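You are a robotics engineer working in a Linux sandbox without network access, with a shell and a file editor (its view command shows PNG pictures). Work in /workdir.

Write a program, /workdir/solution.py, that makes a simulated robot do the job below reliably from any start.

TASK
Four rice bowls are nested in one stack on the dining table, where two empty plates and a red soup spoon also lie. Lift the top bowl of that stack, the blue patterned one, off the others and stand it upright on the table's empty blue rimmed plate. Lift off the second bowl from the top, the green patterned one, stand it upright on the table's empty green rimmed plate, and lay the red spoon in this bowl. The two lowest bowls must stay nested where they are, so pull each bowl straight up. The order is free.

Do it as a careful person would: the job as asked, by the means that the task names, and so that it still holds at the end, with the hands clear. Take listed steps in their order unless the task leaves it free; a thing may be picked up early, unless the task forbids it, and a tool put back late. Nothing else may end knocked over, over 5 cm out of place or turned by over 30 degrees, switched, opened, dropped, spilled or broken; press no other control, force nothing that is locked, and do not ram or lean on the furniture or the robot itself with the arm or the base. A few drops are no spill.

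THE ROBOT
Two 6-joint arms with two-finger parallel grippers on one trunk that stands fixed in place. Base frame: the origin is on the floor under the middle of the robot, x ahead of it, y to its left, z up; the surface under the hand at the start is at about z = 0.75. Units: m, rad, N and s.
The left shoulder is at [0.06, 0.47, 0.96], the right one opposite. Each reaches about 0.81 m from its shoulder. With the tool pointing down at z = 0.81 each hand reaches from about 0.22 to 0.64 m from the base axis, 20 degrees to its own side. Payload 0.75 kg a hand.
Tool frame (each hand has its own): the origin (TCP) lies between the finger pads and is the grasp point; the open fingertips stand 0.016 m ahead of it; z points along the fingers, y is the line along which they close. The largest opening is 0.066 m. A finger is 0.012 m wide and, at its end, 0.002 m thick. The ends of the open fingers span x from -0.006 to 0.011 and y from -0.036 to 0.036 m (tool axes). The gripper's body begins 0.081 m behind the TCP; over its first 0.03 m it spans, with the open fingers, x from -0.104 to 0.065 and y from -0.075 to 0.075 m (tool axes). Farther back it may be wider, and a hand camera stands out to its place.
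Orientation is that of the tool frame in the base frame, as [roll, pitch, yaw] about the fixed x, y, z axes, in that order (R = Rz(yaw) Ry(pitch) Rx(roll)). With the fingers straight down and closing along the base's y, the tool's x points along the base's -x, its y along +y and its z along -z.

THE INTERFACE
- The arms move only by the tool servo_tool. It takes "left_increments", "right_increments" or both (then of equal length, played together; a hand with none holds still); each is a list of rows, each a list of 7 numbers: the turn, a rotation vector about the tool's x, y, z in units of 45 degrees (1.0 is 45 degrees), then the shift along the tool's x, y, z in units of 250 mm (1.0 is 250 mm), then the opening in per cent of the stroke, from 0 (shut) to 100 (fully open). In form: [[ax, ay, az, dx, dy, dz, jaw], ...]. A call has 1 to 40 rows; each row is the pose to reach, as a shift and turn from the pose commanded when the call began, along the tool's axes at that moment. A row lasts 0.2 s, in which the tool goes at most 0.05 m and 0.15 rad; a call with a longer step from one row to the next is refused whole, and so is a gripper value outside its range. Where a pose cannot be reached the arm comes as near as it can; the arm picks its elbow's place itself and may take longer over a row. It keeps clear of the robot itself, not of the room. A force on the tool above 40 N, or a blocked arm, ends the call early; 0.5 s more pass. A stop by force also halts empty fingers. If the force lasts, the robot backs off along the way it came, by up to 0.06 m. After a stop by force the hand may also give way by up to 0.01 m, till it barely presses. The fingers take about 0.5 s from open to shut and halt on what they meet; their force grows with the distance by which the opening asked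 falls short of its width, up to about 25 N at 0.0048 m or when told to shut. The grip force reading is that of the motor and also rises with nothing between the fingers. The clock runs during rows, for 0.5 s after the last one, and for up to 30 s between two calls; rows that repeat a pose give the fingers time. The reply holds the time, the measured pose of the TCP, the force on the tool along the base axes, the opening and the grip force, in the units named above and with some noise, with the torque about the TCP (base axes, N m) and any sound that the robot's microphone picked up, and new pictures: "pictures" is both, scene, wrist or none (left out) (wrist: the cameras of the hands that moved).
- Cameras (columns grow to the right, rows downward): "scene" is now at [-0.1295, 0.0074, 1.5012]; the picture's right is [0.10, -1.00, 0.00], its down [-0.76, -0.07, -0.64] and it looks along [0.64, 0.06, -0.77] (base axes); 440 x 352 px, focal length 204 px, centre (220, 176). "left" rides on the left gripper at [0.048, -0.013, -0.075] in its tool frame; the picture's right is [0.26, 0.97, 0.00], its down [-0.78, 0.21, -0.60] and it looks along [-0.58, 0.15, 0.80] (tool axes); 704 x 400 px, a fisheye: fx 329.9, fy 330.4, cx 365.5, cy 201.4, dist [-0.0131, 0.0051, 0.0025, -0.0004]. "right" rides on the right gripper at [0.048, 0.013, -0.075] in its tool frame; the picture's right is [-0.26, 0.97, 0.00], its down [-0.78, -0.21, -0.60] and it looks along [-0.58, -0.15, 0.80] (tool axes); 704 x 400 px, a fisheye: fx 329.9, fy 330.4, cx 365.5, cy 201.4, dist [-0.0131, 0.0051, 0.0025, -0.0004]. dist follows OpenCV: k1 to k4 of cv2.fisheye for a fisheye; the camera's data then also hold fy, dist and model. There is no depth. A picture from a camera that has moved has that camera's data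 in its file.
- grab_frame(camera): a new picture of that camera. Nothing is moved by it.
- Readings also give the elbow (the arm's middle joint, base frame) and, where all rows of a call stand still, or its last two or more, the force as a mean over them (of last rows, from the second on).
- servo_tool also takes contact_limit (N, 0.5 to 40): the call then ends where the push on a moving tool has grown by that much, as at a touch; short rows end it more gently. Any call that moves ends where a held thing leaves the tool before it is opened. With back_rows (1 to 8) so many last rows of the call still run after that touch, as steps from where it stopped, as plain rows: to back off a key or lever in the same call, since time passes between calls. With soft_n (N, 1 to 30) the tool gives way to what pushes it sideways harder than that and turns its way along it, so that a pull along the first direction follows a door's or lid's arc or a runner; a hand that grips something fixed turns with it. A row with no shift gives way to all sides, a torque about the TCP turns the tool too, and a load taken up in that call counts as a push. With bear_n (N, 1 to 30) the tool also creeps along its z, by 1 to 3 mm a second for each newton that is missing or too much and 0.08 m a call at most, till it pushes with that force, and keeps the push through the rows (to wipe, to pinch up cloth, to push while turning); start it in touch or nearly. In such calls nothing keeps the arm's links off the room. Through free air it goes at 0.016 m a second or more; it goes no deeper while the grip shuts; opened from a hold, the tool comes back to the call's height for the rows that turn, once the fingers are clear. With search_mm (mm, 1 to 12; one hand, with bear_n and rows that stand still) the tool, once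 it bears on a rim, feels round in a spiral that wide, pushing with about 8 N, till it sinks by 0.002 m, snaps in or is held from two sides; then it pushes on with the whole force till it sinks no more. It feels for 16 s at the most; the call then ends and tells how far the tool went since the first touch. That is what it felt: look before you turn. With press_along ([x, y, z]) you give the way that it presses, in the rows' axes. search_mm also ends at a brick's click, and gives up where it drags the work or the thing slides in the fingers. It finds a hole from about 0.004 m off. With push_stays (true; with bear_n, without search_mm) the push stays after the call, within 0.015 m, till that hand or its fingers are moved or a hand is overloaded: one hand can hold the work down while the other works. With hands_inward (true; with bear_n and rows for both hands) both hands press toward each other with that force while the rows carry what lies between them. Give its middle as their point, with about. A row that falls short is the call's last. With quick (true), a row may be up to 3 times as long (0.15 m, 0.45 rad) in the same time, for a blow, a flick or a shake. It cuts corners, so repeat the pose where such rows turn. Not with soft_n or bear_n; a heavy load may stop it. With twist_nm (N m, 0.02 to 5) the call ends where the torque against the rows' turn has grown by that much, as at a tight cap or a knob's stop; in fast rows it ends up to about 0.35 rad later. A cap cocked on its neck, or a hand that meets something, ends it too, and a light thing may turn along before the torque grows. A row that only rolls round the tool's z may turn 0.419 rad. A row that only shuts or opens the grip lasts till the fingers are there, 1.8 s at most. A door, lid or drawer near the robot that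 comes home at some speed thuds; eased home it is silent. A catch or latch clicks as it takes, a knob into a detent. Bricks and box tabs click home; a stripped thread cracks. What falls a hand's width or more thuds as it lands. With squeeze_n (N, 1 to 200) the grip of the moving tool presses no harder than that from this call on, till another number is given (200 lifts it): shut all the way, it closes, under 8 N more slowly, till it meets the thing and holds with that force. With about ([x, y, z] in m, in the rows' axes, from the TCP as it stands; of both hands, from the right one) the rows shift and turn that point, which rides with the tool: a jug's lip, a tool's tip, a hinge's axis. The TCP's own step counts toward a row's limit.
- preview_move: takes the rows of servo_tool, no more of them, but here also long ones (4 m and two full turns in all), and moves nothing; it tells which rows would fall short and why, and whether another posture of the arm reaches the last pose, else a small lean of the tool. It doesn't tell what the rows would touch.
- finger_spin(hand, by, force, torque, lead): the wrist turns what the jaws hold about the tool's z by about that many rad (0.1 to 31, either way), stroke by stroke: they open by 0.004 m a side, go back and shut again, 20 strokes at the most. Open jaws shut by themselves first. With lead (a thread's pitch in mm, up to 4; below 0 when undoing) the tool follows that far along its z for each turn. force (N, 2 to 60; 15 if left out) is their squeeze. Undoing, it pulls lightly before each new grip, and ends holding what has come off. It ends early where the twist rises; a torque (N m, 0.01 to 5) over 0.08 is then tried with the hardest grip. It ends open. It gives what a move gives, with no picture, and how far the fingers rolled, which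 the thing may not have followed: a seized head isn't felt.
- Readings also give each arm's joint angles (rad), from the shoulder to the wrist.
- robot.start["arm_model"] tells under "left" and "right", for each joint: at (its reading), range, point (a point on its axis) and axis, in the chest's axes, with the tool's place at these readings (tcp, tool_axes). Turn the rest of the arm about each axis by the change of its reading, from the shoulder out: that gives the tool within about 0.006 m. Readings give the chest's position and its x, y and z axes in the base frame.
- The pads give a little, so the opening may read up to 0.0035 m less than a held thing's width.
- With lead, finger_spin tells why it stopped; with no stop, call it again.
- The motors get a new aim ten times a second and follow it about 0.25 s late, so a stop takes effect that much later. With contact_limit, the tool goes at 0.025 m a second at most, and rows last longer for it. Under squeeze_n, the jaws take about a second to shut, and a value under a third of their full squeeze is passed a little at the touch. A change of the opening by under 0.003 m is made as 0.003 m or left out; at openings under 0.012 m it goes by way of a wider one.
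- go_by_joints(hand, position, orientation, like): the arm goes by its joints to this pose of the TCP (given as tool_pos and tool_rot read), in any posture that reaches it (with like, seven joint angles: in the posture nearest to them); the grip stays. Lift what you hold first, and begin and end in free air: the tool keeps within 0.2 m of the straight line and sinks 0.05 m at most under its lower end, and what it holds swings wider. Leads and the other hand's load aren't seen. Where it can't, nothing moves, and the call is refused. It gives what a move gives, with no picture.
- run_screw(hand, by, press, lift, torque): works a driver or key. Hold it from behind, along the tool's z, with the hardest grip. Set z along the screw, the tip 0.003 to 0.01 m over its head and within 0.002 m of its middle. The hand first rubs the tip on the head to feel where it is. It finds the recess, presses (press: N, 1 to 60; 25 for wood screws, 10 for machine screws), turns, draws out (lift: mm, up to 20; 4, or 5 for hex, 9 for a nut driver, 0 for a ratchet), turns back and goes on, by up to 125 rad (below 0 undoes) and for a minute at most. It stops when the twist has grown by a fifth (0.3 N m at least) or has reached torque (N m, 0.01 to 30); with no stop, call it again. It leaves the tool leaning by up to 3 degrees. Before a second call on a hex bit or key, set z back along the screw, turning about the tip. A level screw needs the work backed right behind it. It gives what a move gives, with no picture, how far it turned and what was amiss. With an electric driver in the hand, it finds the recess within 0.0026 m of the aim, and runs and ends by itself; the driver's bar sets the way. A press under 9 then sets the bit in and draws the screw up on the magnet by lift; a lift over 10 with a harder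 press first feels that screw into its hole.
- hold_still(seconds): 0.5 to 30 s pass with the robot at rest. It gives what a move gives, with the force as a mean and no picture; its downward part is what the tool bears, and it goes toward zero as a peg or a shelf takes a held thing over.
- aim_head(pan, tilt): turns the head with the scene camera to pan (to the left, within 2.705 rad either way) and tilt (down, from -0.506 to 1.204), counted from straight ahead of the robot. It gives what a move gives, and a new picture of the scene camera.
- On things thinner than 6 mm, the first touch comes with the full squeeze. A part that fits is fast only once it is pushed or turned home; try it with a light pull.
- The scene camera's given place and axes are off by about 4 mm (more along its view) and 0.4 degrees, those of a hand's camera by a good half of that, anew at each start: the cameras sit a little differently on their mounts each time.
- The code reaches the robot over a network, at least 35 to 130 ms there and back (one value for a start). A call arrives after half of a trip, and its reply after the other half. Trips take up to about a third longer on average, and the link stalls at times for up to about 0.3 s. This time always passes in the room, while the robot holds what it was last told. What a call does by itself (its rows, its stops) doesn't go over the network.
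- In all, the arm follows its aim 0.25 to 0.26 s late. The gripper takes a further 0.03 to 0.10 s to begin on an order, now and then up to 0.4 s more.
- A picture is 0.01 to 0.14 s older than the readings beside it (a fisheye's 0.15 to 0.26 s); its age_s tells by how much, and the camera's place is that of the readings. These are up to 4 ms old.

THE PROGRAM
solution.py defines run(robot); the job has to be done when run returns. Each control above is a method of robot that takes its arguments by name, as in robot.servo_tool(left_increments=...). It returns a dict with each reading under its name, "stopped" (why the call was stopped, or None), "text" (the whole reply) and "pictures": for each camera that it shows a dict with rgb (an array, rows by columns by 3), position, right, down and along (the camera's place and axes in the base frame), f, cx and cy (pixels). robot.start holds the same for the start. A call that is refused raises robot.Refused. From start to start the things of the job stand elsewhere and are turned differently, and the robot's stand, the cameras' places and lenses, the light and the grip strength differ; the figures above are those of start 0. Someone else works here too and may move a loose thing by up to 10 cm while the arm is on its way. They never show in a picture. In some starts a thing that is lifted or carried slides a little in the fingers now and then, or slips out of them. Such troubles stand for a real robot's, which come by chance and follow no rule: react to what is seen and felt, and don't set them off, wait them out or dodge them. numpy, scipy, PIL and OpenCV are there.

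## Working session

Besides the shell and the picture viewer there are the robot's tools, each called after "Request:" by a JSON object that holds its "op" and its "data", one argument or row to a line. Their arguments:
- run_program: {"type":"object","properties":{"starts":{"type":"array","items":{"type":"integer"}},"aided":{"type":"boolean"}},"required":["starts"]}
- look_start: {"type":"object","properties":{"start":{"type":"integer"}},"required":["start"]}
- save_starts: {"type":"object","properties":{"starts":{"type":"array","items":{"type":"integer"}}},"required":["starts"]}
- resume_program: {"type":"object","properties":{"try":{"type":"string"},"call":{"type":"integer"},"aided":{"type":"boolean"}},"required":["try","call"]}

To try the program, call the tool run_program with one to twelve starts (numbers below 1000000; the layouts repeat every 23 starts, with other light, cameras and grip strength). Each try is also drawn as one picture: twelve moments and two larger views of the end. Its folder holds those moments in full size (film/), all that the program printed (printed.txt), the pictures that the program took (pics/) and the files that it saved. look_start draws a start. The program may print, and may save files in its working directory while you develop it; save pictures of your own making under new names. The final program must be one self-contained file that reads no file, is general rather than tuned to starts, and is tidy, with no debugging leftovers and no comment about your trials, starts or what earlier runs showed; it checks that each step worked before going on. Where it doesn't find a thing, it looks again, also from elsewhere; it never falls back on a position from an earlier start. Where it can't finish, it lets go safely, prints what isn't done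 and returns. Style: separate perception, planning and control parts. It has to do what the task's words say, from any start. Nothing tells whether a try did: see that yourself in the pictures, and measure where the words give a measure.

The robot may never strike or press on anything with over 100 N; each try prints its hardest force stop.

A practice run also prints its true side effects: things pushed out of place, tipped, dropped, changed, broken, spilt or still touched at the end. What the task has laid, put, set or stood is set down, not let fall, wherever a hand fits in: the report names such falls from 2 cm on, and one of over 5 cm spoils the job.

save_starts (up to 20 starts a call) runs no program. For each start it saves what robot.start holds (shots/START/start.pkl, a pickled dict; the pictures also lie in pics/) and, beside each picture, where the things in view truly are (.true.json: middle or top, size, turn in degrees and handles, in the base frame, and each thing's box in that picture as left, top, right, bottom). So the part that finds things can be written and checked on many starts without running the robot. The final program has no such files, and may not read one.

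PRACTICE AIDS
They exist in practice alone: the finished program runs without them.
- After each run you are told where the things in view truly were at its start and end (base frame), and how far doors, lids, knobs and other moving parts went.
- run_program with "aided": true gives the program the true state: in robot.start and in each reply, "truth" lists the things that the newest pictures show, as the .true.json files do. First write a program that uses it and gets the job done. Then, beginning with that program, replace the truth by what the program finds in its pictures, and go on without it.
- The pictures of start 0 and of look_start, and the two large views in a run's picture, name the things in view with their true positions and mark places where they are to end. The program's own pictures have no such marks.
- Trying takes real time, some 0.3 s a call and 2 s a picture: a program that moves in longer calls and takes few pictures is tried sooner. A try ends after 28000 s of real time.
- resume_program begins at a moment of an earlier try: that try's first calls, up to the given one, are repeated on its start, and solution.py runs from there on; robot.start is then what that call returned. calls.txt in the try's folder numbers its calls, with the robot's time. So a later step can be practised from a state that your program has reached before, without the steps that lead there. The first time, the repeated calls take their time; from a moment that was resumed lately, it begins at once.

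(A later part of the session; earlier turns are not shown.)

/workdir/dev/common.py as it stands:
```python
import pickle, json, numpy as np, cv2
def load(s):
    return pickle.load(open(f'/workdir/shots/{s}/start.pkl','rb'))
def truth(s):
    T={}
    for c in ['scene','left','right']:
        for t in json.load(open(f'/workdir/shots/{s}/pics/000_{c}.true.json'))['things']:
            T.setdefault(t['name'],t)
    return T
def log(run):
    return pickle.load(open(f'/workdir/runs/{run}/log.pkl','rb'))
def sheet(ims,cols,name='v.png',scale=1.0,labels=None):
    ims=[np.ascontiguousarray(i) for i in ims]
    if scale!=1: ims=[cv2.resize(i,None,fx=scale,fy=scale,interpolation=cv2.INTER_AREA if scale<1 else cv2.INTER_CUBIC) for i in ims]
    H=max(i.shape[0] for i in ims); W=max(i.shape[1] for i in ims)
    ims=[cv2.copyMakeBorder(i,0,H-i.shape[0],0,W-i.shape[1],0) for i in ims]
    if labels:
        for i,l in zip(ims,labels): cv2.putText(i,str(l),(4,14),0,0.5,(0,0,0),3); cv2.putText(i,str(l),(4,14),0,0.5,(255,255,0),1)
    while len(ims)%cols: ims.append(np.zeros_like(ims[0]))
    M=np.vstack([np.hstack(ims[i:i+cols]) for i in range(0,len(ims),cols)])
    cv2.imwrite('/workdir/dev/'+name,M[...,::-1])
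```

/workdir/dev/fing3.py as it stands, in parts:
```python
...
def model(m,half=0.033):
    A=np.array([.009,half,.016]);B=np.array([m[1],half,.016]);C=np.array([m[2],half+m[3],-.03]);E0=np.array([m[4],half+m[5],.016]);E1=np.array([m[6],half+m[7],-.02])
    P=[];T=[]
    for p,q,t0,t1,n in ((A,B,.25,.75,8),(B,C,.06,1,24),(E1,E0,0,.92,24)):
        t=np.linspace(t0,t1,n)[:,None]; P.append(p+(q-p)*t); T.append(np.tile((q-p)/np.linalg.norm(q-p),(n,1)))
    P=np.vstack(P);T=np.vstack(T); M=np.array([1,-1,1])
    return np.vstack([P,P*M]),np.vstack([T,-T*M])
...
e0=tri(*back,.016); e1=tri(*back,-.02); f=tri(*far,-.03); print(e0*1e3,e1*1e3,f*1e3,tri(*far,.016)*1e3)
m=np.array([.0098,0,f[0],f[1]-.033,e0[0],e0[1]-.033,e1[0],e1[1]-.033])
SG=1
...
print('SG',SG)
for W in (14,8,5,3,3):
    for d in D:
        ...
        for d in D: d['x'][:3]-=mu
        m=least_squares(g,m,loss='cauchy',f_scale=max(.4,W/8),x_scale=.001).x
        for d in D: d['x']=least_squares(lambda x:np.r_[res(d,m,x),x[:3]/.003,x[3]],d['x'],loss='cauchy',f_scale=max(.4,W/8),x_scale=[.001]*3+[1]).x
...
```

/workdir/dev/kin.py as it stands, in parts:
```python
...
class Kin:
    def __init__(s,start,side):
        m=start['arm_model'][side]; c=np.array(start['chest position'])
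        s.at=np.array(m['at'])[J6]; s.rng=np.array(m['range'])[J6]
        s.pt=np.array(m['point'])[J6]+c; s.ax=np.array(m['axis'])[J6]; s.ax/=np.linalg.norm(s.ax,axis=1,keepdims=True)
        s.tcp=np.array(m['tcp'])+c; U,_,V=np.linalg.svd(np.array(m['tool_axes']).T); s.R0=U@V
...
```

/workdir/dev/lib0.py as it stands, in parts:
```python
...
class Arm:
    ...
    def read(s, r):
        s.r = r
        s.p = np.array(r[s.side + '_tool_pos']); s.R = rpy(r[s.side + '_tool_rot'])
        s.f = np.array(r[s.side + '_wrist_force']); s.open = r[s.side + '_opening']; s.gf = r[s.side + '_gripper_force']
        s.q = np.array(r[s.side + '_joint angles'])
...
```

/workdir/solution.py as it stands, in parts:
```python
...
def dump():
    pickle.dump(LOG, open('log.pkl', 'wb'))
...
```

View /workdir/dev/v.png

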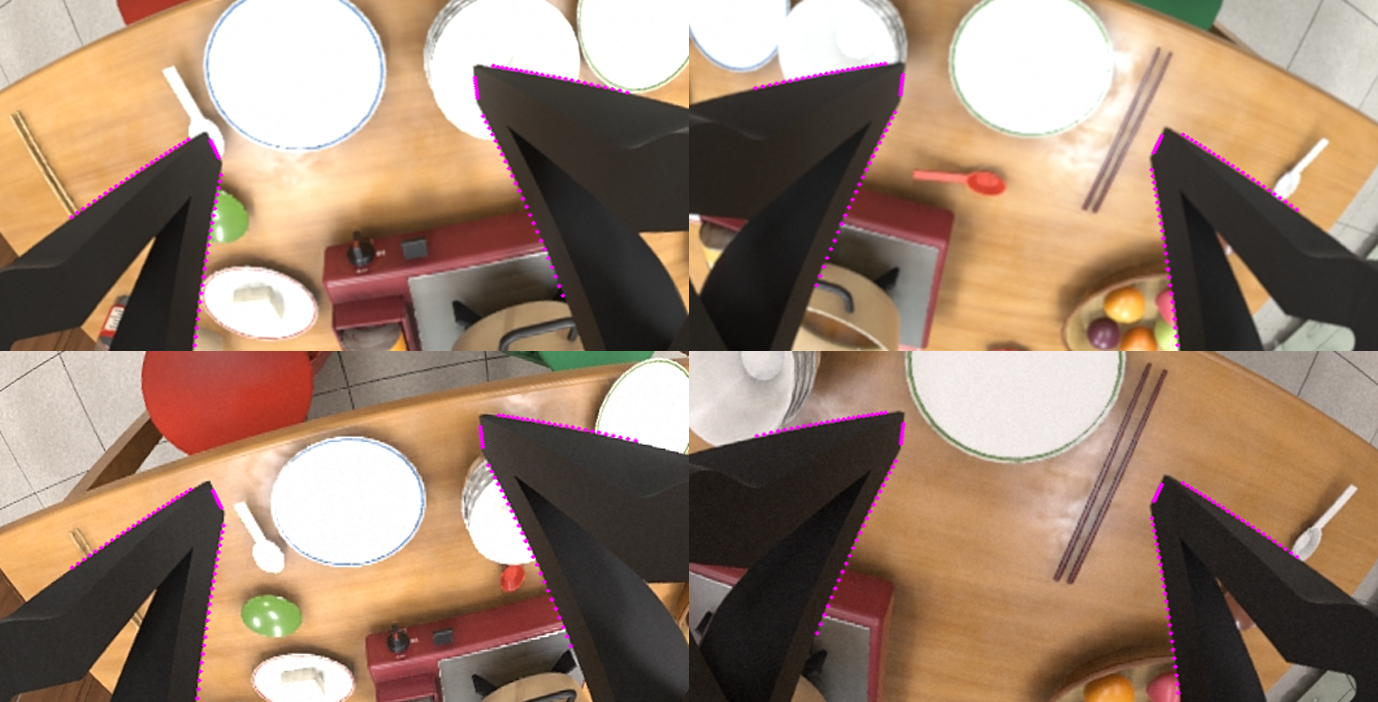

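```bash
cd /workdir/dev && sed -i 's/A=np.array(\[.009,half,.016\]);B=np.array(\[m\[1\],half,.016\]);C=/A=np.array([.009,half+m[0],.016]);B=np.array([-.001,half+m[0],.016]);B2=np.array([m[1],half+m[0],.016]);C=/; s/(B,C,.06,1,24)/(B2,C,.06,1,24)/; s/m=np.array(\[.0098,0,/m=np.array([0,0,/; s/        m=least_squares(g,m/        mb=np.mean([d["x"][3] for d in D])\n        for d in D: d["x"][3]-=mb\n        m=least_squares(g,m/' fing3.py && sed -i 's/(14,8,5,3,3)/(14,8,5,3,3,3,3)/' fing3.py && OMP_NUM_THREADS=1 python3 fing3.py | grep mean
```

```text
14 [ -0.19  -0.66 -16.86   4.16   8.83   2.7   16.29  17.47] mean [ 0.01  0.16 -0.05  0.05] sd [1.73 1.49 1.86 0.21] res 0.2285909845984137
8 [ -0.2   -0.63 -16.63   4.04   8.89   2.43  16.3   17.39] mean [ 0.    0.15 -0.03  0.03] sd [1.72 1.52 1.85 0.19] res 0.2169282680155279
5 [ -0.2   -0.63 -16.38   3.91   8.92   2.31  16.3   17.39] mean [-0.01  0.15  0.03 -0.01] sd [1.72 1.52 1.85 0.2 ] res 0.2101586336283877
3 [ -0.2   -0.59 -16.08   3.74   8.95   2.21  16.33  17.26] mean [-0.02  0.15  0.14 -0.09] sd [1.71 1.53 1.85 0.26] res 0.19739649108567345
3 [ -0.2   -0.59 -16.02   3.71   8.97   2.15  16.36  17.18] mean [-0.02  0.15  0.13 -0.09] sd [1.72 1.53 1.85 0.26] res 0.2019616810721091
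3 [ -0.2   -0.59 -16.05   3.73   8.97   2.16  16.35  17.19] mean [-0.02  0.15  0.13 -0.09] sd [1.72 1.53 1.86 0.26] res 0.19830614161491725
3 [ -0.2   -0.59 -16.06   3.74   8.97   2.17  16.35  17.19] mean [-0.02  0.15  0.13 -0.09] sd [1.72 1.53 1.86 0.26] res 0.2060487881596743
```

```bash
mkdir -p /workdir/src && cd /workdir/src && cat > p0.py <<'E'
import cv2
import numpy as np
from scipy.ndimage import gaussian_filter1d, map_coordinates
from scipy.spatial.transform import Rotation

TABLE_Z = 0.75
UP = np.array([0.0, 0.0, 1.0])

BOWL_RADIUS = 0.0567
BOWL_HEIGHT = 0.0567
BOWL_PITCH = 0.0106
BOWL_BODY = ((0.054, 0.046), (0.0505, 0.034), (0.046, 0.022), (0.036, 0.013), (0.024, 0.0))
PLATE_RADIUS = 0.0797
PLATE_HEIGHT = 0.0205
FINGER_TIP = 0.016
MAX_OPENING = 0.066
E
cat > p1.py <<'E'


# ======================================================================================
# Geometry
# ======================================================================================

def turn(rotvec):
    """Rotation matrix of a rotation vector."""
    return cv2.Rodrigues(np.array(rotvec, dtype=float))[0]


def rotvec_of(matrix):
    return Rotation.from_matrix(matrix).as_rotvec()


def unit(vector):
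    vector = np.asarray(vector, dtype=float)
    return vector / np.maximum(np.linalg.norm(vector, axis=-1, keepdims=True), 1e-12)


def heading(angle):
    """Level unit vector at this angle from the base's x."""
    return np.array([np.cos(angle), np.sin(angle), 0.0])


def bearing(vector):
    return np.arctan2(vector[1], vector[0])


def level_distance(a, b):
    return float(np.hypot(a[0] - b[0], a[1] - b[1]))


def nearest_rotation(matrix):
    u, _, v = np.linalg.svd(np.asarray(matrix, dtype=float))
    return u @ v


def circle(radius, height, count=120):
    angle = np.arange(count) * 2 * np.pi / count
    return np.column_stack([radius * np.cos(angle), radius * np.sin(angle), np.full(count, height)])


class Pose:
    """A frame: its origin p and its axes, the columns of R."""

    def __init__(self, p=(0.0, 0.0, 0.0), R=None):
        self.p = np.array(p, dtype=float)
        self.R = np.eye(3) if R is None else np.array(R, dtype=float)

    def __matmul__(self, other):
        return Pose(self.p + self.R @ other.p, self.R @ other.R)

    def inverse(self):
        return Pose(-self.R.T @ self.p, self.R.T)

    def to_outer(self, points):
        return np.asarray(points) @ self.R.T + self.p

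    def to_inner(self, points):
        return (np.asarray(points) - self.p) @ self.R

    def shifted(self, shift):
        return Pose(self.p + shift, self.R)

    def nudged(self, twist):
        """Shifted by twist[:3] and turned about its own origin by twist[3:], in outer axes."""
        return Pose(self.p + twist[:3], turn(twist[3:]) @ self.R)

    def twist_to(self, other):
        return np.concatenate([other.p - self.p, rotvec_of(other.R @ self.R.T)])


class Lens:
    """Pinhole or fisheye projection of one picture."""

    def __init__(self, picture):
        self.focal = np.array([picture["f"], picture.get("fy", picture["f"])])
        self.centre = np.array([picture["cx"], picture["cy"]], dtype=float)
        self.dist = np.array(picture["dist"]) if picture.get("model") == "fisheye" else None
        if self.dist is None:
            self.centre -= 0.5

    def _stretch(self, angle):
        k, a2 = self.dist, angle * angle
        return 1 + a2 * (k[0] + a2 * (k[1] + a2 * (k[2] + a2 * k[3])))

    def pixels(self, points):
        if self.dist is None:
            return points[..., :2] / np.maximum(points[..., 2:], 1e-6) * self.focal + self.centre
        off_axis = np.hypot(points[..., 0], points[..., 1]) + 1e-12
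        angle = np.minimum(np.arctan2(off_axis, points[..., 2]), 1.6)
        scale = angle * self._stretch(angle) / off_axis
        return points[..., :2] * scale[..., None] * self.focal + self.centre

    def rays(self, pixels):
        flat = (np.asarray(pixels, dtype=float) - self.centre) / self.focal
        if self.dist is None:
            return unit(np.concatenate([flat, np.ones_like(flat[..., :1])], axis=-1))
        stretched = np.linalg.norm(flat, axis=-1, keepdims=True) + 1e-12
        angle = stretched
        for _ in range(5):
            angle = stretched / self._stretch(angle)
        return np.concatenate([flat * np.sin(angle) / stretched, np.cos(angle)], axis=-1)


class Kinematics:
    """One arm's chain of joints, as the robot describes it at the start."""

    def __init__(self, start, side):
        model = start["arm_model"][side]
        chest = Pose(start["chest position"], nearest_rotation(np.array(start["chest axes"]).T))
        self.moving = [i for i, axis in enumerate(model["axis"]) if np.any(axis)]
        self.home = np.array(model["at"])[self.moving]
        self.limits = np.array(model["range"])[self.moving]
        self.points = chest.to_outer(np.array(model["point"])[self.moving])
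        self.axes = unit(np.array(model["axis"])[self.moving]) @ chest.R.T
        self.tool = chest @ Pose(model["tcp"], nearest_rotation(np.array(model["tool_axes"]).T))
        self.shoulder = self.points[1]

    def chain(self, joints):
        """The tool's pose, and a point on each joint's axis with that axis."""
        R, shift = np.eye(3), np.zeros(3)
        points, axes = np.empty((6, 3)), np.empty((6, 3))
        for i in range(6):
            points[i], axes[i] = R @ self.points[i] + shift, R @ self.axes[i]
            R = R @ turn(self.axes[i] * (joints[i] - self.home[i]))
            shift = points[i] - R @ self.points[i]
        return Pose(shift, R) @ self.tool, points, axes

    def forward(self, joints):
        return self.chain(joints)[0]

    def jacobian(self, joints):
        tool, points, axes = self.chain(joints)
        return tool, np.vstack([np.cross(axes, tool.p - points).T, axes.T])

    def inverse(self, goal, seed):
        """Joints near the seed that give this pose, or None."""
        joints = np.array(seed, dtype=float)
        for _ in range(40):
            tool, J = self.jacobian(joints)
            error = tool.twist_to(goal)
            if np.abs(error).max() < 2e-5:
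                return joints
            step = np.linalg.solve(J.T @ J + 1e-5 * np.eye(6), J.T @ error)
            joints = joints + step * min(1.0, 0.4 / np.abs(step).max())
            joints = np.clip(joints, self.limits[:, 0], self.limits[:, 1])
        return None
E
cat > p2.py <<'E'


# ======================================================================================
# Perception: edges and fitting
# ======================================================================================

def sample(image, pixels, outside=0.0, order=1):
    return map_coordinates(image, [pixels[..., 1], pixels[..., 0]], order=order, cval=outside)


def falling_edges(image, hidden, pixels, normals, reach, least):
    """Where the image falls most steeply along each normal, and whether that edge is usable."""
    offsets = np.arange(-reach - 2.0, reach + 2.01, 0.5)
    probes = pixels[:, None] + normals[:, None] * offsets[None, :, None]
    fall = -2 * gaussian_filter1d(sample(image, probes), 1.6, axis=1, order=1)
    fall[sample(hidden, probes, outside=1, order=0) > 0] = 0
    fall[:, :3] = fall[:, -3:] = 0
    rows = np.arange(len(pixels))
    best = np.clip(fall.argmax(axis=1), 1, len(offsets) - 2)
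    before, peak, after = fall[rows, best - 1], fall[rows, best], fall[rows, best + 1]
    found = (peak > least) & (before > 0) & (after > 0)
    offset = offsets[best] + 0.25 * (before - after) / np.minimum(before - 2 * peak + after, -1e-6)
    return pixels + normals * np.where(found, offset, 0.0)[:, None], found


def robust_fit(misfit, start, sigma, scale, noise=1.0, rounds=5):
    """Least squares with Cauchy weights on misfit(x), and a zero-mean prior of this sigma on x."""
    x, sigma = np.array(start, dtype=float), np.asarray(sigma, dtype=float)
    hessian = np.eye(len(x))
    for _ in range(rounds):
        residual = misfit(x)
        J = np.column_stack([(misfit(x + 1e-3 * step) - residual) / 1e-3 for step in np.diag(sigma)])
        weight = 1 / (1 + (residual / scale) ** 2) / noise ** 2
        hessian = J.T @ (J * weight[:, None]) + np.eye(len(x))
        x = x - sigma * np.linalg.solve(hessian, J.T @ (weight * residual) + x / sigma)
    return x, np.linalg.inv(hessian) * np.outer(sigma, sigma)


class Shot:
    """A picture with its lens and the camera's pose as far as it is known."""

    def __init__(self, picture, camera=None):
        self.rgb = np.asarray(picture["rgb"])
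        self.lens = Lens(picture)
        axes = np.column_stack([picture["right"], picture["down"], picture["along"]])
        self.camera = camera or Pose(picture["position"], nearest_rotation(axes))
        self.hidden = self._border()
        colour = self.rgb.astype(np.float32)
        # China is neutral and wood is warm, in light and in shade alike.
        self.paleness = np.minimum(colour[..., 2] - colour[..., 0], 10.0)

    def _border(self):
        rows, columns = self.rgb.shape[:2]
        hidden = np.ones((rows, columns), np.uint8)
        hidden[3:-3, 3:-3] = 0
        if self.lens.dist is not None:
            v, u = np.mgrid[:rows, :columns]
            hidden[np.hypot(u - self.lens.centre[0], v - self.lens.centre[1]) > 355] = 1
        return hidden

    def project(self, points, camera=None):
        return self.lens.pixels((camera or self.camera).to_inner(points))

    def on_plane(self, pixels, z):
        """Where the rays of these pixels meet the level plane at z."""
        rays = self.lens.rays(pixels) @ self.camera.R.T
        return self.camera.p + rays * (z - self.camera.p[2]) / np.minimum(rays[..., 2:], -1e-3)

    def sees(self, pixels):
        return sample(self.hidden, pixels, outside=1, order=0) == 0


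# ======================================================================================
# Perception: the hand camera's seat on the gripper
# ======================================================================================

def finger_outline(opening):
    """Points on the straight edges of both fingertips in the tool frame, and their tangents."""
    half = opening / 2
    edges = (((0.0090, half - 0.0002, 0.016), (-0.0006, half - 0.0002, 0.016), 0.25, 0.75, 8),
             ((-0.0006, half - 0.0002, 0.016), (-0.0161, half + 0.0037, -0.030), 0.06, 1.0, 24),
             ((0.0164, half + 0.0172, -0.020), (0.0090, half + 0.0022, 0.016), 0.0, 0.92, 24))
    points, tangents = [], []
    for start, end, first, last, count in edges:
        span = np.subtract(end, start)
        points.append(start + span * np.linspace(first, last, count)[:, None])
        tangents.append(np.tile(unit(span), (count, 1)))
    points, tangents, mirror = np.vstack(points), np.vstack(tangents), np.array([1, -1, 1])
    return np.vstack([points, points * mirror]), np.vstack([tangents, -tangents * mirror])


def locate_hand_camera(picture, tool, opening):
    """The camera's pose in the tool frame, corrected by where the open fingers appear."""
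    shot = Shot(picture)
    told = tool.inverse() @ shot.camera
    darkness = -np.sqrt(shot.rgb.max(axis=2).astype(np.float32))
    points, tangents = finger_outline(opening)
    x = np.zeros(4)
    for reach in (18, 10, 5, 3):
        pixels = shot.project(points, told.shifted(x[:3]))
        along = unit(shot.project(points + 1e-4 * tangents, told.shifted(x[:3])) - pixels)
        normals = np.column_stack([-along[:, 1], along[:, 0]])
        edges, found = falling_edges(darkness, shot.hidden, pixels, normals, reach, 0.6)

        def misfit(x):
            gap = shot.project(points[found], told.shifted(x[:3])) - edges[found]
            return np.sum(gap * normals[found], axis=1) - x[3]

        x, _ = robust_fit(misfit, x, [0.003, 0.003, 0.003, 0.3], max(0.4, reach / 6))
    return told.shifted(x[:3]), float(np.sum(np.abs(misfit(x)) < 0.8)) / len(points)


# ======================================================================================
# Perception: round things
# ======================================================================================

class Round:
    """A plate, a bowl or a stack of bowls: circles about one axis, with the origin at the foot."""

    def __init__(self, foot, rims, body=()):
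        self.pose = Pose(foot)
        self.rims, self.body = list(rims), list(body)

    @property
    def radius(self):
        return self.rims[-1][0]

    @property
    def top(self):
        return self.pose.to_outer([0.0, 0.0, self.rims[-1][1]])

    def covers(self, eye, points, margin, but=None):
        """Whether the lines of sight from the eye through these points pass through the thing."""
        eye, points = self.pose.to_inner(eye), self.pose.to_inner(points)
        rays = points - eye
        covered = np.zeros(len(points), bool)
        for ring in self.rims + self.body:
            if ring != but:
                travel = (ring[1] - eye[2]) / np.minimum(rays[:, 2:], -1e-6)
                covered |= np.linalg.norm(eye[:2] + rays[:, :2] * travel, axis=1) < ring[0] + margin
        return covered

    def outline(self, shot, others):
        """The rim points that stand out against the table, with their pixels and outward normals."""
        parts = []
        for rim in self.rims:
            local = circle(*rim)
            points = self.pose.to_outer(local)
            pixels = shot.project(points)
            along = unit(np.roll(pixels, -1, axis=0) - np.roll(pixels, 1, axis=0))
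            normals = np.column_stack([along[:, 1], -along[:, 0]])
            normals *= np.sign(np.sum(normals * (pixels - pixels.mean(axis=0))))
            free = shot.sees(pixels) & ~self.covers(shot.camera.p, points, 0.0, but=rim)
            for other in others:
                free &= ~other.covers(shot.camera.p, points, 0.003)
            parts.append((local[free], pixels[free], normals[free]))
        return [np.vstack(part) for part in zip(*parts)]


def plate_at(xy):
    return Round([xy[0], xy[1], TABLE_Z], [(PLATE_RADIUS, PLATE_HEIGHT)])


def bowls_at(xy, count, foot_z=TABLE_Z):
    rims = [(BOWL_RADIUS, BOWL_HEIGHT + k * BOWL_PITCH) for k in range(count)]
    return Round([xy[0], xy[1], foot_z], rims, BOWL_BODY)
E
cd ../dev && cat > a5.py <<'E'
from common import *
exec(''.join(open(f'../src/p{i}.py').read() for i in range(3)))
np.set_printoptions(precision=1,suppress=True,linewidth=180)
def tool_of(r,side): return Pose(r[side+'_tool_pos'],Rotation.from_euler('xyz',r[side+'_tool_rot']).as_matrix())
def mask(shot):
    d=cv2.morphologyEx((shot.rgb.max(2)<75).astype(np.uint8),cv2.MORPH_OPEN,np.ones((5,5))); shot.hidden|=cv2.dilate(d,np.ones((7,7)))
def fit(shot,things,reaches=(25,14,8,4,2.5),free=False):
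    c0=shot.camera; x=np.zeros(7+2*len(things)); P0=[t.pose for t in things]
    for reach in reaches:
        O=[]
        for t in things:
            loc,px,n=t.outline(shot,[o for o in things if o is not t]); e,ok=falling_edges(shot.paleness,shot.hidden,px,n,reach,5); O.append((loc[ok],e[ok],n[ok]))
        def mis(x):
            c=c0.nudged(x[:6]); return np.concatenate([np.sum((shot.project(p.to_outer(l)+[x[7+2*i],x[8+2*i],0],c)-e)*n,1)+x[6] for i,(p,(l,e,n)) in enumerate(zip(P0,O))])
        x,C=robust_fit(mis,x,[.02]*3+[.08]*3+[.4]+[.01 if free else .0003]*(2*len(things)),max(.5,reach/6))
        shot.camera=c0.nudged(x[:6])
        for i,t in enumerate(things): t.pose=P0[i].shifted([x[7+2*i],x[8+2*i],0])
    return x,C,mis(x),O
def things_of(T,n=4): return [bowls_at(T['brown blessing rice bowl']['centre'],n),plate_at(T['blue rimmed side plate']['centre']),plate_at(T['green rimmed side plate']['centre'])]
def draw(shot,things,O):
    im=shot.rgb.copy()
    for t,(l,e,n) in zip(things,O):
        for p in shot.project(t.pose.to_outer(l)): cv2.circle(im,tuple(int(round(v*8)) for v in p),8,(255,0,255),-1,cv2.LINE_AA,3)
    return im
if __name__=='__main__':
  ims=[]
  for s in [0,2,13,22]:
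    L=log(f'005_start{s}')
    for side in ['right','left']:
      seat,q=locate_hand_camera(L[0]['pictures'][side],tool_of(L[0],side),0.066); K=Kinematics(L[0],side); print(s,side,seat.p*1e3,'%.2f'%q)
      corr=Pose()
      for r in L:
        if side in r['pictures'] and (r.get('side')==side or r['tag']=='start') and r['tag'] not in('jaw40','jaw0','h30','h10'):
            tool=tool_of(r,side); shot=Shot(r['pictures'][side],tool@corr@seat); mask(shot); th=things_of(truth(s))
            x,C,res,O=fit(shot,th); true=shot.camera@seat.inverse(); corr=tool.inverse()@true; tw=tool.twist_to(true)
            q=np.array(r[side+'_joint angles'])[K.moving]; dq=np.linalg.solve(K.jacobian(q)[1],tw)
            print('  ',r['tag'].ljust(7),'mm',tw[:3]*1e3,'deg',np.degrees(tw[3:]),'dq',np.degrees(dq),'bias %.2f res %.2f'%(x[6],np.median(abs(res))),[len(o[0]) for o in O])
            if r['tag']=='h10b' and s in (13,22): ims.append(draw(shot,th,O))
  sheet(ims,2)
E
export OMP_NUM_THREADS=1; time python3 a5.py
```

```text
0 right [ 49.   13.2 -73.4] 0.97
   start   mm [1.4 0.3 4.5] deg [-0.4  0.4  0.8] dq [-0.1  0.9 -2.3  0.   2.  -1. ] bias 0.35 res 0.17 [86, 120, 104]
   h120    mm [ 0.  -1.   2.3] deg [-0.3 -0.4  1. ] dq [ 0.  -0.2 -0.1 -0.3  0.4 -1. ] bias 0.49 res 0.22 [86, 90, 50]
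   h60     mm [-0.8 -1.4  2.2] deg [-0.3 -0.7  1.2] dq [ 0.1 -0.5  0.4 -0.5 -0.1 -0.9] bias 0.36 res 0.17 [95, 73, 31]
   h30b    mm [ 0.4 -0.3  1.6] deg [-0.5 -0.1  1. ] dq [-0.   0.1 -0.5 -0.1  0.8 -1. ] bias -0.24 res 0.24 [74, 89, 0]
   h10b    mm [ 0.9 -0.2  2. ] deg [-0.5  0.1  1.2] dq [-0.1  0.2 -0.8  0.2  1.1 -1.4] bias -0.34 res 0.26 [72, 82, 0]
   up30    mm [ 1.3 -0.2  1.5] deg [-0.5  0.1  1.1] dq [-0.1  0.2 -0.8  0.1  1.  -1.4] bias -0.35 res 0.25 [72, 81, 1]
   jaw100  mm [ 1.  -0.3  1.8] deg [-0.5  0.   1.2] dq [-0.1  0.1 -0.7  0.   1.  -1.3] bias -0.32 res 0.25 [73, 87, 3]
   up120   mm [1.1 0.1 1.5] deg [-0.5 -0.1  1. ] dq [-0.1  0.3 -0.8 -0.1  0.8 -1.1] bias -0.14 res 0.20 [83, 97, 0]
0 left [ 49.8 -11.9 -76.1] 0.95
   start   mm [-0.3 -3.2  5.7] deg [-1.  -1.1  1.7] dq [ 0.4 -0.5 -0.5 -0.2 -0.5  2.1] bias 0.52 res 0.18 [36, 107, 114]
   h120    mm [-4.4 -3.4  6. ] deg [-1.5 -0.5  1.5] dq [ 0.8 -1.   0.6 -0.4 -1.1  2.5] bias 0.34 res 0.16 [84, 49, 90]
   h60     mm [-4.5 -5.3  5.9] deg [-1.5 -0.8  1.5] dq [ 0.9 -1.   0.7 -0.7 -1.4  2.8] bias 0.34 res 0.18 [91, 33, 72]
   h30b    mm [-1.8 -4.7  6. ] deg [-1.5  0.   0.8] dq [ 0.2 -0.6  0.   0.8 -0.5  0.7] bias 0.46 res 0.17 [79, 0, 61]
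   h10b    mm [-2.7 -4.1  5.2] deg [-1.3  0.2  0.9] dq [ 0.3 -0.7  0.2  0.9 -0.5  0.8] bias 0.46 res 0.18 [69, 0, 59]
   up30    mm [-1.9 -4.8  5.5] deg [-1.4  0.1  0.9] dq [ 0.2 -0.6  0.   0.9 -0.5  0.7] bias 0.51 res 0.19 [72, 0, 65]
   jaw100  mm [-2.1 -4.6  5.9] deg [-1.4  0.1  0.8] dq [ 0.2 -0.6  0.   0.9 -0.4  0.6] bias 0.49 res 0.18 [72, 0, 63]
   up120   mm [-1.1 -3.7  4.3] deg [-1.2 -0.2  1.2] dq [ 0.3 -0.4 -0.1  0.2 -0.6  1.5] bias 0.43 res 0.16 [87, 0, 94]
2 right [ 48.9  13.3 -75.9] 0.80
   start   mm [-1.2  4.1  6.1] deg [1.7 1.6 0.3] dq [-0.6  0.4 -1.7  2.3  1.  -0.7] bias -0.04 res 0.13 [65, 120, 88]
   h120    mm [-1.4 -0.8  2. ] deg [ 1.3  1.1 -0.1] dq [-0.6 -0.7  0.8  1.9 -0.7 -0.8] bias -0.37 res 0.22 [87, 90, 52]
   h60     mm [-1.1 -0.8  3.2] deg [ 1.6  0.1 -0.5] dq [-0.3 -1.2  1.5  1.  -1.7 -0.1] bias -0.02 res 0.24 [89, 71, 32]
   h30b    mm [-0.4 -0.8  1.7] deg [ 1.3  0.6 -0.8] dq [-0.4 -0.7  0.9  1.4 -0.9 -0.3] bias -0.52 res 0.22 [73, 81, 0]
   h10b    mm [ 0.8 -1.1  2.6] deg [ 1.4  1.  -0.6] dq [-0.7 -0.6  0.6  2.1 -0.5 -1.1] bias -0.58 res 0.22 [73, 71, 0]
   up30    mm [ 0.8 -0.6  2.5] deg [ 1.5  1.  -0.4] dq [-0.8 -0.5  0.5  2.2 -0.5 -1.3] bias -0.48 res 0.21 [72, 65, 0]
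   jaw100  mm [ 0.2 -0.5  2.3] deg [ 1.4  0.7 -0.7] dq [-0.5 -0.7  0.8  1.7 -0.9 -0.5] bias -0.51 res 0.29 [70, 78, 0]
   up120   mm [-1.3  1.8  1.6] deg [ 1.4  0.7 -0.3] dq [-0.3 -0.3  0.3  1.5 -0.7 -0.4] bias -0.47 res 0.19 [71, 95, 0]
2 left [ 47.7 -11.3 -78.3] 0.96
   start   mm [0.4 0.4 1.1] deg [ 0.9 -0.8  0.2] dq [ 0.5 -0.  -0.2 -1.3  0.2  0.8] bias 0.18 res 0.18 [29, 39, 103]
   h120    mm [-1.6  0.3  0.5] deg [ 1.  -0.9  0.3] dq [ 0.8  0.1 -0.2 -1.7  0.7  1.4] bias 0.18 res 0.23 [81, 47, 93]
   h60     mm [-0.5 -0.4  1.5] deg [ 0.9 -0.9  0.3] dq [ 0.6  0.1 -0.4 -1.8  0.7  1.5] bias -0.05 res 0.24 [89, 28, 70]
   h30b    mm [ 1.4 -0.2  1.6] deg [ 0.9  0.1 -0.5] dq [ 0.   0.4 -1.3 -0.5  1.6 -0.2] bias 0.31 res 0.28 [68, 0, 79]
   h10b    mm [1.5 1.4 1.5] deg [ 1.   0.7 -0.9] dq [-0.3  0.4 -1.3  0.4  2.1 -1.4] bias 0.53 res 0.22 [66, 0, 64]
   up30    mm [1.3 0.5 0.9] deg [ 1.1  0.5 -0.7] dq [-0.1  0.6 -1.5 -0.1  2.1 -0.8] bias 0.53 res 0.28 [68, 0, 64]
   jaw100  mm [1.4 0.5 1.4] deg [ 1.   0.3 -0.6] dq [-0.1  0.5 -1.3 -0.3  1.8 -0.6] bias 0.49 res 0.28 [68, 0, 64]
   up120   mm [ 1.5 -0.6  1.3] deg [ 1.1 -0.2 -0.2] dq [ 0.2  0.7 -1.4 -0.9  1.5  0.2] bias 0.50 res 0.29 [75, 0, 95]
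13 right [ 48.7  13.2 -74.3] 0.98
   start   mm [-4.3  4.4  5. ] deg [ 0.9 -0.1  4.5] dq [ 0.6 -0.5 -0.2  0.4 -0.1 -3.9] bias 1.13 res 0.19 [17, 113, 57]
   h120    mm [-2.9  0.9  3.4] deg [ 0.2 -0.9  4.6] dq [ 0.1 -0.9  1.1  0.5 -0.9 -4.7] bias 0.85 res 0.19 [74, 87, 53]
   h60     mm [-2.3  1.7  6.9] deg [ 0.1 -1.5  4.5] dq [ 0.3 -1.1  0.9  0.1 -0.8 -4.4] bias 0.70 res 0.22 [85, 72, 40]
   h30b    mm [-0.8  1.4  3.1] deg [ 0.3 -1.   4.5] dq [-0.1 -0.7  0.9  0.7 -1.  -4.9] bias -0.07 res 0.26 [78, 88, 13]
   h10b    mm [-0.7  1.6  3. ] deg [ 0.2 -0.9  4.5] dq [-0.1 -0.6  0.7  0.7 -0.8 -4.9] bias -0.25 res 0.27 [75, 81, 10]
   up30    mm [-0.3  1.7  3. ] deg [ 0.4 -0.9  4.3] dq [-0.1 -0.6  0.7  0.6 -1.  -4.6] bias -0.11 res 0.31 [68, 83, 10]
   jaw100  mm [-0.6  1.2  3.1] deg [ 0.4 -0.9  4.5] dq [-0.1 -0.8  1.   0.6 -1.  -4.9] bias 0.01 res 0.27 [69, 85, 11]
   up120   mm [1.1 1.9 3. ] deg [ 0.  -0.3  4.7] dq [-0.4  0.4 -1.2  1.2  0.6 -5.3] bias 0.08 res 0.17 [84, 96, 6]
13 left [ 45.5 -10.5 -72.4] 0.94
   start   mm [-0.9  1.2  4.6] deg [-1.9  1.8 -0.5] dq [-1.4 -0.1 -0.8  2.6  1.1 -1.6] bias 0.41 res 0.15 [21, 72, 114]
   h120    mm [-0.3  5.4  3.3] deg [-1.2  2.3  0.6] dq [-1.4 -0.8  0.4  3.1  0.7 -1.7] bias 0.12 res 0.22 [84, 41, 120]
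   h60     mm [0.2 3.  3.7] deg [-1.2  1.8  1.1] dq [-1.  -0.5 -0.1  2.6  0.8 -0.9] bias 0.03 res 0.17 [97, 16, 71]
   h30b    mm [1.8 3.9 3.3] deg [-1.5  2.1  0.8] dq [-1.5 -0.3 -0.2  3.4  1.  -2.2] bias 0.31 res 0.16 [66, 0, 63]
   h10b    mm [1.7 4.  3.3] deg [-1.3  2.1  1. ] dq [-1.4 -0.3 -0.3  3.4  1.2 -2. ] bias 0.27 res 0.21 [60, 0, 64]
   up30    mm [1.9 3.6 2.6] deg [-1.4  2.1  1.1] dq [-1.4 -0.2 -0.3  3.3  1.  -1.9] bias 0.25 res 0.23 [62, 0, 61]
   jaw100  mm [1.6 4.  3.2] deg [-1.4  2.2  0.9] dq [-1.4 -0.3 -0.3  3.4  1.1 -2.1] bias 0.36 res 0.20 [62, 0, 63]
   up120   mm [1.2 3.  2.1] deg [-1.4  2.4  0.4] dq [-1.5  0.1 -0.7  3.3  1.3 -2. ] bias 0.35 res 0.17 [75, 0, 92]
22 right [ 49.2  11.9 -74. ] 0.89
   start   mm [ 0.6 -3.   3.9] deg [-0.1  0.8  1.6] dq [-0.5  0.  -0.8  0.4  1.5 -2.2] bias -0.09 res 0.17 [46, 79, 43]
   h120    mm [ 4.1 -5.7  3.5] deg [-0.6  0.4  1.7] dq [-1.1 -0.5 -0.1  1.   1.2 -3.3] bias 0.31 res 0.19 [86, 86, 53]
   h60     mm [ 1.2 -4.1  3. ] deg [-0.6 -0.1  1.6] dq [-0.5 -0.5  0.1  0.4  0.9 -2.4] bias 0.39 res 0.17 [95, 81, 36]
   h30b    mm [ 2.9 -2.4  2.6] deg [-0.7  0.6  1.5] dq [-0.8  0.1 -0.9  1.   1.7 -2.9] bias -0.21 res 0.23 [70, 79, 9]
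   h10b    mm [ 2.3 -2.3  2.1] deg [-0.6  0.4  1.4] dq [-0.6  0.  -0.7  0.8  1.4 -2.6] bias -0.32 res 0.29 [62, 62, 11]
   up30    mm [ 2.6 -1.9  1.8] deg [-0.5  0.3  1.4] dq [-0.6  0.1 -0.6  0.6  1.2 -2.4] bias -0.15 res 0.24 [69, 72, 12]
   jaw100  mm [ 2.5 -2.4  2.4] deg [-0.7  0.5  1.4] dq [-0.6  0.1 -0.8  0.7  1.6 -2.4] bias -0.22 res 0.26 [68, 68, 11]
   up120   mm [ 3.9 -2.7  2.2] deg [-0.6  0.8  1.6] dq [-1.1  0.4 -1.2  1.2  1.8 -3.2] bias -0.06 res 0.18 [82, 96, 0]
22 left [ 47.9 -13.5 -73.1] 0.84
   start   mm [ -4.9 -12.4   4.7] deg [-2.7 -3.7 -0.9] dq [ 1.9 -1.9  2.2 -1.4 -4.7  1. ] bias 0.23 res 0.14 [55, 54, 120]
   h120    mm [ -8.7 -12.8   9.4] deg [-3.4 -2.8 -1.3] dq [ 2.  -1.4  1.  -1.7 -3.8  1.3] bias 0.24 res 0.15 [81, 53, 77]
   h60     mm [ -8.  -15.2   9.5] deg [-2.9 -3.1 -1.3] dq [ 2.1 -1.1  0.7 -2.  -3.6  1.7] bias 0.16 res 0.16 [97, 44, 63]
   h30b    mm [ -6.8 -14.4   8.1] deg [-3.  -3.2 -1.4] dq [ 1.9 -1.3  1.4 -1.6 -4.3  1.2] bias 0.29 res 0.20 [78, 19, 65]
   h10b    mm [ -7.  -14.8   8. ] deg [-2.8 -3.3 -1.4] dq [ 2.  -1.2  1.3 -1.9 -4.2  1.5] bias 0.17 res 0.24 [77, 18, 59]
   up30    mm [ -6.8 -15.2   7.1] deg [-3.  -3.4 -1.3] dq [ 2.  -1.2  1.4 -1.9 -4.5  1.6] bias 0.14 res 0.19 [73, 17, 53]
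   jaw100  mm [ -6.9 -15.    7.7] deg [-3.  -3.3 -1.4] dq [ 2.  -1.3  1.4 -1.8 -4.4  1.4] bias 0.16 res 0.21 [76, 16, 58]
   up120   mm [ -6.2 -13.6   7.5] deg [-3.  -3.5 -1.2] dq [ 2.  -1.4  1.4 -1.8 -4.4  1.3] bias 0.34 res 0.12 [93, 19, 90]
real	0m4.658s
user	0m4.236s
sys	0m0.199s
```

```bash
cd /workdir && cat > dev/e4.py <<'E'
import pickle
def tool_of(r,side): return Pose(r[side+'_tool_pos'],Rotation.from_euler('xyz',r[side+'_tool_rot']).as_matrix())
def grasp_R(side, az, tilt):
    a = heading(az); z = -np.cos(tilt) * UP - np.sin(tilt) * a
    y = (np.cos(tilt) * a - np.sin(tilt) * UP) * (1 if side == 'left' else -1)
    return np.column_stack([np.cross(y, z), y, z])
def run(robot):
    OUT=[]
    for side in ('left','right'):
        K=Kinematics(robot.start,side); S={'cmd':tool_of(robot.start,side)}; S['qc']=K.inverse(S['cmd'],K.home)
        def goq(qc,tag,n=None,hold=1):
            n=n or int(np.ceil(np.abs(qc-S['qc']).max()/0.04)); rows=[]
            for k in range(1,n+1):
                d=S['cmd'].inverse()@K.forward(S['qc']+(qc-S['qc'])*k/n); rows.append([float(v) for v in np.r_[rotvec_of(d.R)/(np.pi/4),d.p/.25,100]])
            r=robot.servo_tool(**{side+'_increments':rows+rows[-1:]*hold}); S['cmd']=K.forward(qc); S['qc']=qc
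            q=K.inverse(tool_of(r,side),qc); OUT.append((side,tag,qc,q,r['stopped']))
        sg=1 if side=='left' else -1
        for c in (np.array([.42,.01,.95]),np.array([.42,.17*sg,.92])):
            az=bearing(K.shoulder-c); q0=K.inverse(Pose(c+.056*heading(az),grasp_R(side,az,.26)),S['qc'])
            goq(q0,'go'); A=np.array([.03,.06,-.04,.03,.04,.03])
            for i in range(2):
                goq(q0-A,'-',4); goq(q0+A,'+',4)
        goq(K.inverse(Pose([.3,.33*sg,1.03],np.diag([-1.,1,-1])),S['qc']),'park')
    pickle.dump(OUT,open('log.pkl','wb'))
E
cat src/p0.py src/p1.py dev/e4.py > solution.py
```

```text
(no output)
```

Request:
{"op": "run_program", "data": {
  "starts": [0,13,2,7]
}}

```text
start 0: the program ran to its end; ended at 54 s after 22 calls; force stops 0; side effects: none; picture: runs/007_start0/film.png
truly, at the start (base frame, m): blue flower rice bowl middle [0.42, 0.01, 0.81], turned 90.0 degrees; blue rimmed side plate middle [0.415, -0.155, 0.761], turned 90.0 degrees; green flower rice bowl middle [0.42, 0.01, 0.789], turned 90.0 degrees; green rimmed side plate middle [0.415, 0.18, 0.761], turned 90.0 degrees; melamine soup spoon middle [0.571, 0.14, 0.763], turned -90.0 degrees; red blessing rice bowl middle [0.42, 0.01, 0.8], turned 90.0 degrees; brown blessing rice bowl middle [0.42, 0.01, 0.779], turned 90.0 degrees; china soup spoon middle [0.428, -0.26, 0.763], turned -180.0 degrees; gas can lock lever middle [0.607, -0.082, 0.803], slid to 0.0 (shut 0.0, open 0.025); cassette stove knob middle [0.609, -0.14, 0.79], turned to 0.0 degrees (shut 0.0, open 160.0); red lacquer chopstick middle [0.47, 0.296, 0.753], turned -180.0 degrees; red lacquer chopstick middle [0.47, 0.31, 0.753], turned -180.0 degrees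; green sauce dish middle [0.55, -0.29, 0.76], turned 90.0 degrees; clay hot pot middle [0.75, 0.02, 0.89], turned -180.0 degrees
truly, at the end (base frame, m): blue flower rice bowl middle [0.42, 0.01, 0.81], turned 90.0 degrees; blue rimmed side plate middle [0.415, -0.155, 0.761], turned 90.0 degrees; green flower rice bowl middle [0.42, 0.01, 0.789], turned 90.0 degrees; green rimmed side plate middle [0.415, 0.18, 0.761], turned 90.0 degrees; melamine soup spoon middle [0.571, 0.14, 0.763], turned -90.0 degrees; red blessing rice bowl middle [0.42, 0.01, 0.8], turned 90.0 degrees; brown blessing rice bowl middle [0.42, 0.01, 0.779], turned 90.0 degrees; china soup spoon middle [0.428, -0.26, 0.763], turned -180.0 degrees; red lacquer chopstick middle [0.47, 0.31, 0.753], turned -180.0 degrees; red lacquer chopstick middle [0.47, 0.296, 0.753], turned -180.0 degrees; bamboo chopstick middle [0.47, -0.49, 0.753], turned -180.0 degrees; bamboo chopstick middle [0.47, -0.504, 0.753], turned -180.0 degrees; green sauce dish middle [0.55, -0.29, 0.76], turned 90.0 degrees; china soup spoon middle [0.428, 0.54, 0.763], turned -180.0 degrees; brown sauce dish middle [0.55, 0.51, 0.76], turned 90.0 degrees; cassette stove knob middle [0.609, -0.14, 0.79], turned to 0.0 degrees (shut 0.0, open 160.0)
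truly, parts that move: gas can lock lever slides from 0 (shut) to 25 (open) mm: 0 at the start, 0 to 0 on the way, 0 at the end; cassette stove knob turns from 0 (shut) to 160 (open) degrees: 0 at the start, 0 to 0 on the way, 0 at the end

start 13: the program ran to its end; ended at 56 s after 22 calls; force stops 0; side effects: none; picture: runs/007_start13/film.png
truly, at the start (base frame, m): blue flower rice bowl middle [0.47, 0.06, 0.81], turned 89.0 degrees; blue rimmed side plate middle [0.465, -0.105, 0.761], turned 90.0 degrees; green flower rice bowl middle [0.47, 0.06, 0.789], turned 90.0 degrees; green rimmed side plate middle [0.465, 0.23, 0.761], turned 90.0 degrees; melamine soup spoon middle [0.609, 0.121, 0.763], turned 84.0 degrees; red blessing rice bowl middle [0.47, 0.06, 0.8], turned 90.0 degrees; brown blessing rice bowl middle [0.47, 0.06, 0.779], turned 90.0 degrees; china soup spoon middle [0.478, -0.21, 0.763], turned -180.0 degrees; green sauce dish middle [0.6, -0.24, 0.76], turned 90.0 degrees; gas can lock lever middle [0.657, -0.032, 0.803], slid to 0.0 (shut 0.0, open 0.025); cassette stove knob middle [0.659, -0.09, 0.79], turned to 0.0 degrees (shut 0.0, open 160.0); red lacquer chopstick middle [0.52, 0.346, 0.753], turned -180.0 degrees; red lacquer chopstick middle [0.52, 0.36, 0.753], turned -180.0 degrees; bamboo chopstick middle [0.52, -0.44, 0.753], turned -180.0 degrees
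truly, at the end (base frame, m): blue flower rice bowl middle [0.47, 0.06, 0.81], turned 89.0 degrees; blue rimmed side plate middle [0.465, -0.105, 0.761], turned 90.0 degrees; green flower rice bowl middle [0.47, 0.06, 0.789], turned 90.0 degrees; green rimmed side plate middle [0.465, 0.23, 0.761], turned 90.0 degrees; melamine soup spoon middle [0.609, 0.121, 0.763], turned 84.0 degrees; red blessing rice bowl middle [0.47, 0.06, 0.8], turned 90.0 degrees; brown blessing rice bowl middle [0.47, 0.06, 0.779], turned 90.0 degrees; red lacquer chopstick middle [0.52, 0.346, 0.753], turned -180.0 degrees; china soup spoon middle [0.478, -0.21, 0.763], turned -180.0 degrees; red lacquer chopstick middle [0.52, 0.36, 0.753], turned -180.0 degrees; bamboo chopstick middle [0.52, -0.44, 0.753], turned -180.0 degrees; bamboo chopstick middle [0.52, -0.454, 0.753], turned -180.0 degrees; green sauce dish middle [0.6, -0.24, 0.76], turned 90.0 degrees; china soup spoon middle [0.478, 0.59, 0.763], turned -180.0 degrees
truly, parts that move: gas can lock lever slides from 0 (shut) to 25 (open) mm: 0 at the start, 0 to 0 on the way, 0 at the end; cassette stove knob turns from 0 (shut) to 160 (open) degrees: 0 at the start, 0 to 0 on the way, 0 at the end

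start 2: the program ran to its end; ended at 55 s after 22 calls; force stops 0; side effects: none; picture: runs/007_start2/film.png
truly, at the start (base frame, m): blue flower rice bowl middle [0.42, 0.01, 0.81], turned 90.0 degrees; blue rimmed side plate middle [0.415, -0.155, 0.761], turned 90.0 degrees; green flower rice bowl middle [0.42, 0.01, 0.789], turned 90.0 degrees; green rimmed side plate middle [0.415, 0.18, 0.761], turned 90.0 degrees; melamine soup spoon middle [0.542, 0.058, 0.763], turned -87.0 degrees; red blessing rice bowl middle [0.42, 0.01, 0.8], turned 90.0 degrees; brown blessing rice bowl middle [0.42, 0.01, 0.779], turned 90.0 degrees; red lacquer chopstick middle [0.47, 0.296, 0.753], turned -180.0 degrees; red lacquer chopstick middle [0.47, 0.31, 0.753], turned -180.0 degrees; china soup spoon middle [0.428, -0.26, 0.763], turned -180.0 degrees; gas can lock lever middle [0.607, -0.082, 0.803], slid to 0.0 (shut 0.0, open 0.025); cassette stove knob middle [0.609, -0.14, 0.79], turned to 0.0 degrees (shut 0.0, open 160.0); green sauce dish middle [0.55, -0.29, 0.76], turned 90.0 degrees; clay hot pot middle [0.75, 0.02, 0.89], turned 180.0 degrees; china soup spoon middle [0.428, 0.54, 0.763], turned -180.0 degrees; brown sauce dish middle [0.55, 0.51, 0.76], turned 90.0 degrees
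truly, at the end (base frame, m): blue flower rice bowl middle [0.42, 0.01, 0.81], turned 90.0 degrees; blue rimmed side plate middle [0.415, -0.155, 0.761], turned 90.0 degrees; green flower rice bowl middle [0.42, 0.01, 0.789], turned 90.0 degrees; green rimmed side plate middle [0.415, 0.18, 0.761], turned 90.0 degrees; melamine soup spoon middle [0.542, 0.058, 0.763], turned -87.0 degrees; red blessing rice bowl middle [0.42, 0.01, 0.8], turned 90.0 degrees; brown blessing rice bowl middle [0.42, 0.01, 0.779], turned 90.0 degrees; china soup spoon middle [0.428, -0.26, 0.763], turned -180.0 degrees; red lacquer chopstick middle [0.47, 0.31, 0.753], turned -180.0 degrees; red lacquer chopstick middle [0.47, 0.296, 0.753], turned -180.0 degrees; bamboo chopstick middle [0.47, -0.49, 0.753], turned -180.0 degrees; bamboo chopstick middle [0.47, -0.504, 0.753], turned -180.0 degrees; green sauce dish middle [0.55, -0.29, 0.76], turned 90.0 degrees; china soup spoon middle [0.428, 0.54, 0.763], turned -180.0 degrees; brown sauce dish middle [0.55, 0.51, 0.76], turned 90.0 degrees; cassette stove knob middle [0.609, -0.14, 0.79], turned to 0.0 degrees (shut 0.0, open 160.0)
truly, parts that move: gas can lock lever slides from 0 (shut) to 25 (open) mm: 0 at the start, 0 to 0 on the way, 0 at the end; cassette stove knob turns from 0 (shut) to 160 (open) degrees: 0 at the start, 0 to 0 on the way, 0 at the end

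start 7: the program ran to its end; ended at 54 s after 22 calls; force stops 0; side effects: none; picture: runs/007_start7/film.png
truly, at the start (base frame, m): blue flower rice bowl middle [0.42, 0.01, 0.81], turned 90.0 degrees; blue rimmed side plate middle [0.415, -0.155, 0.761], turned 90.0 degrees; green flower rice bowl middle [0.42, 0.01, 0.789], turned 90.0 degrees; green rimmed side plate middle [0.407, 0.175, 0.761], turned 98.0 degrees; melamine soup spoon middle [0.559, -0.027, 0.763], turned -103.0 degrees; red blessing rice bowl middle [0.42, 0.01, 0.8], turned 90.0 degrees; brown blessing rice bowl middle [0.42, 0.01, 0.779], turned 90.0 degrees; china soup spoon middle [0.428, -0.26, 0.763], turned -180.0 degrees; gas can lock lever middle [0.607, -0.082, 0.803], slid to 0.0 (shut 0.0, open 0.025); cassette stove knob middle [0.609, -0.14, 0.79], turned to 0.0 degrees (shut 0.0, open 160.0); green sauce dish middle [0.55, -0.29, 0.76], turned 90.0 degrees; red lacquer chopstick middle [0.47, 0.296, 0.753], turned -180.0 degrees; red lacquer chopstick middle [0.47, 0.31, 0.753], turned -180.0 degrees; stove gas cartridge middle [0.755, -0.142, 0.855], turned -90.0 degrees; clay hot pot middle [0.75, 0.02, 0.89], turned -180.0 degrees
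truly, at the end (base frame, m): blue flower rice bowl middle [0.42, 0.01, 0.81], turned 90.0 degrees; blue rimmed side plate middle [0.415, -0.155, 0.761], turned 90.0 degrees; green flower rice bowl middle [0.42, 0.01, 0.789], turned 90.0 degrees; green rimmed side plate middle [0.407, 0.175, 0.761], turned 98.0 degrees; melamine soup spoon middle [0.559, -0.027, 0.763], turned -103.0 degrees; red blessing rice bowl middle [0.42, 0.01, 0.8], turned 90.0 degrees; brown blessing rice bowl middle [0.42, 0.01, 0.779], turned 90.0 degrees; china soup spoon middle [0.428, -0.26, 0.763], turned -180.0 degrees; red lacquer chopstick middle [0.47, 0.31, 0.753], turned -180.0 degrees; red lacquer chopstick middle [0.47, 0.296, 0.753], turned -180.0 degrees; bamboo chopstick middle [0.47, -0.49, 0.753], turned -180.0 degrees; bamboo chopstick middle [0.47, -0.504, 0.753], turned -180.0 degrees; green sauce dish middle [0.55, -0.29, 0.76], turned 90.0 degrees; china soup spoon middle [0.428, 0.54, 0.763], turned -180.0 degrees; brown sauce dish middle [0.55, 0.51, 0.76], turned 90.0 degrees; cassette stove knob middle [0.609, -0.14, 0.79], turned to 0.0 degrees (shut 0.0, open 160.0)
truly, parts that move: gas can lock lever slides from 0 (shut) to 25 (open) mm: 0 at the start, 0 to 0 on the way, 0 at the end; cassette stove knob turns from 0 (shut) to 160 (open) degrees: 0 at the start, 0 to 0 on the way, 0 at the end
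```

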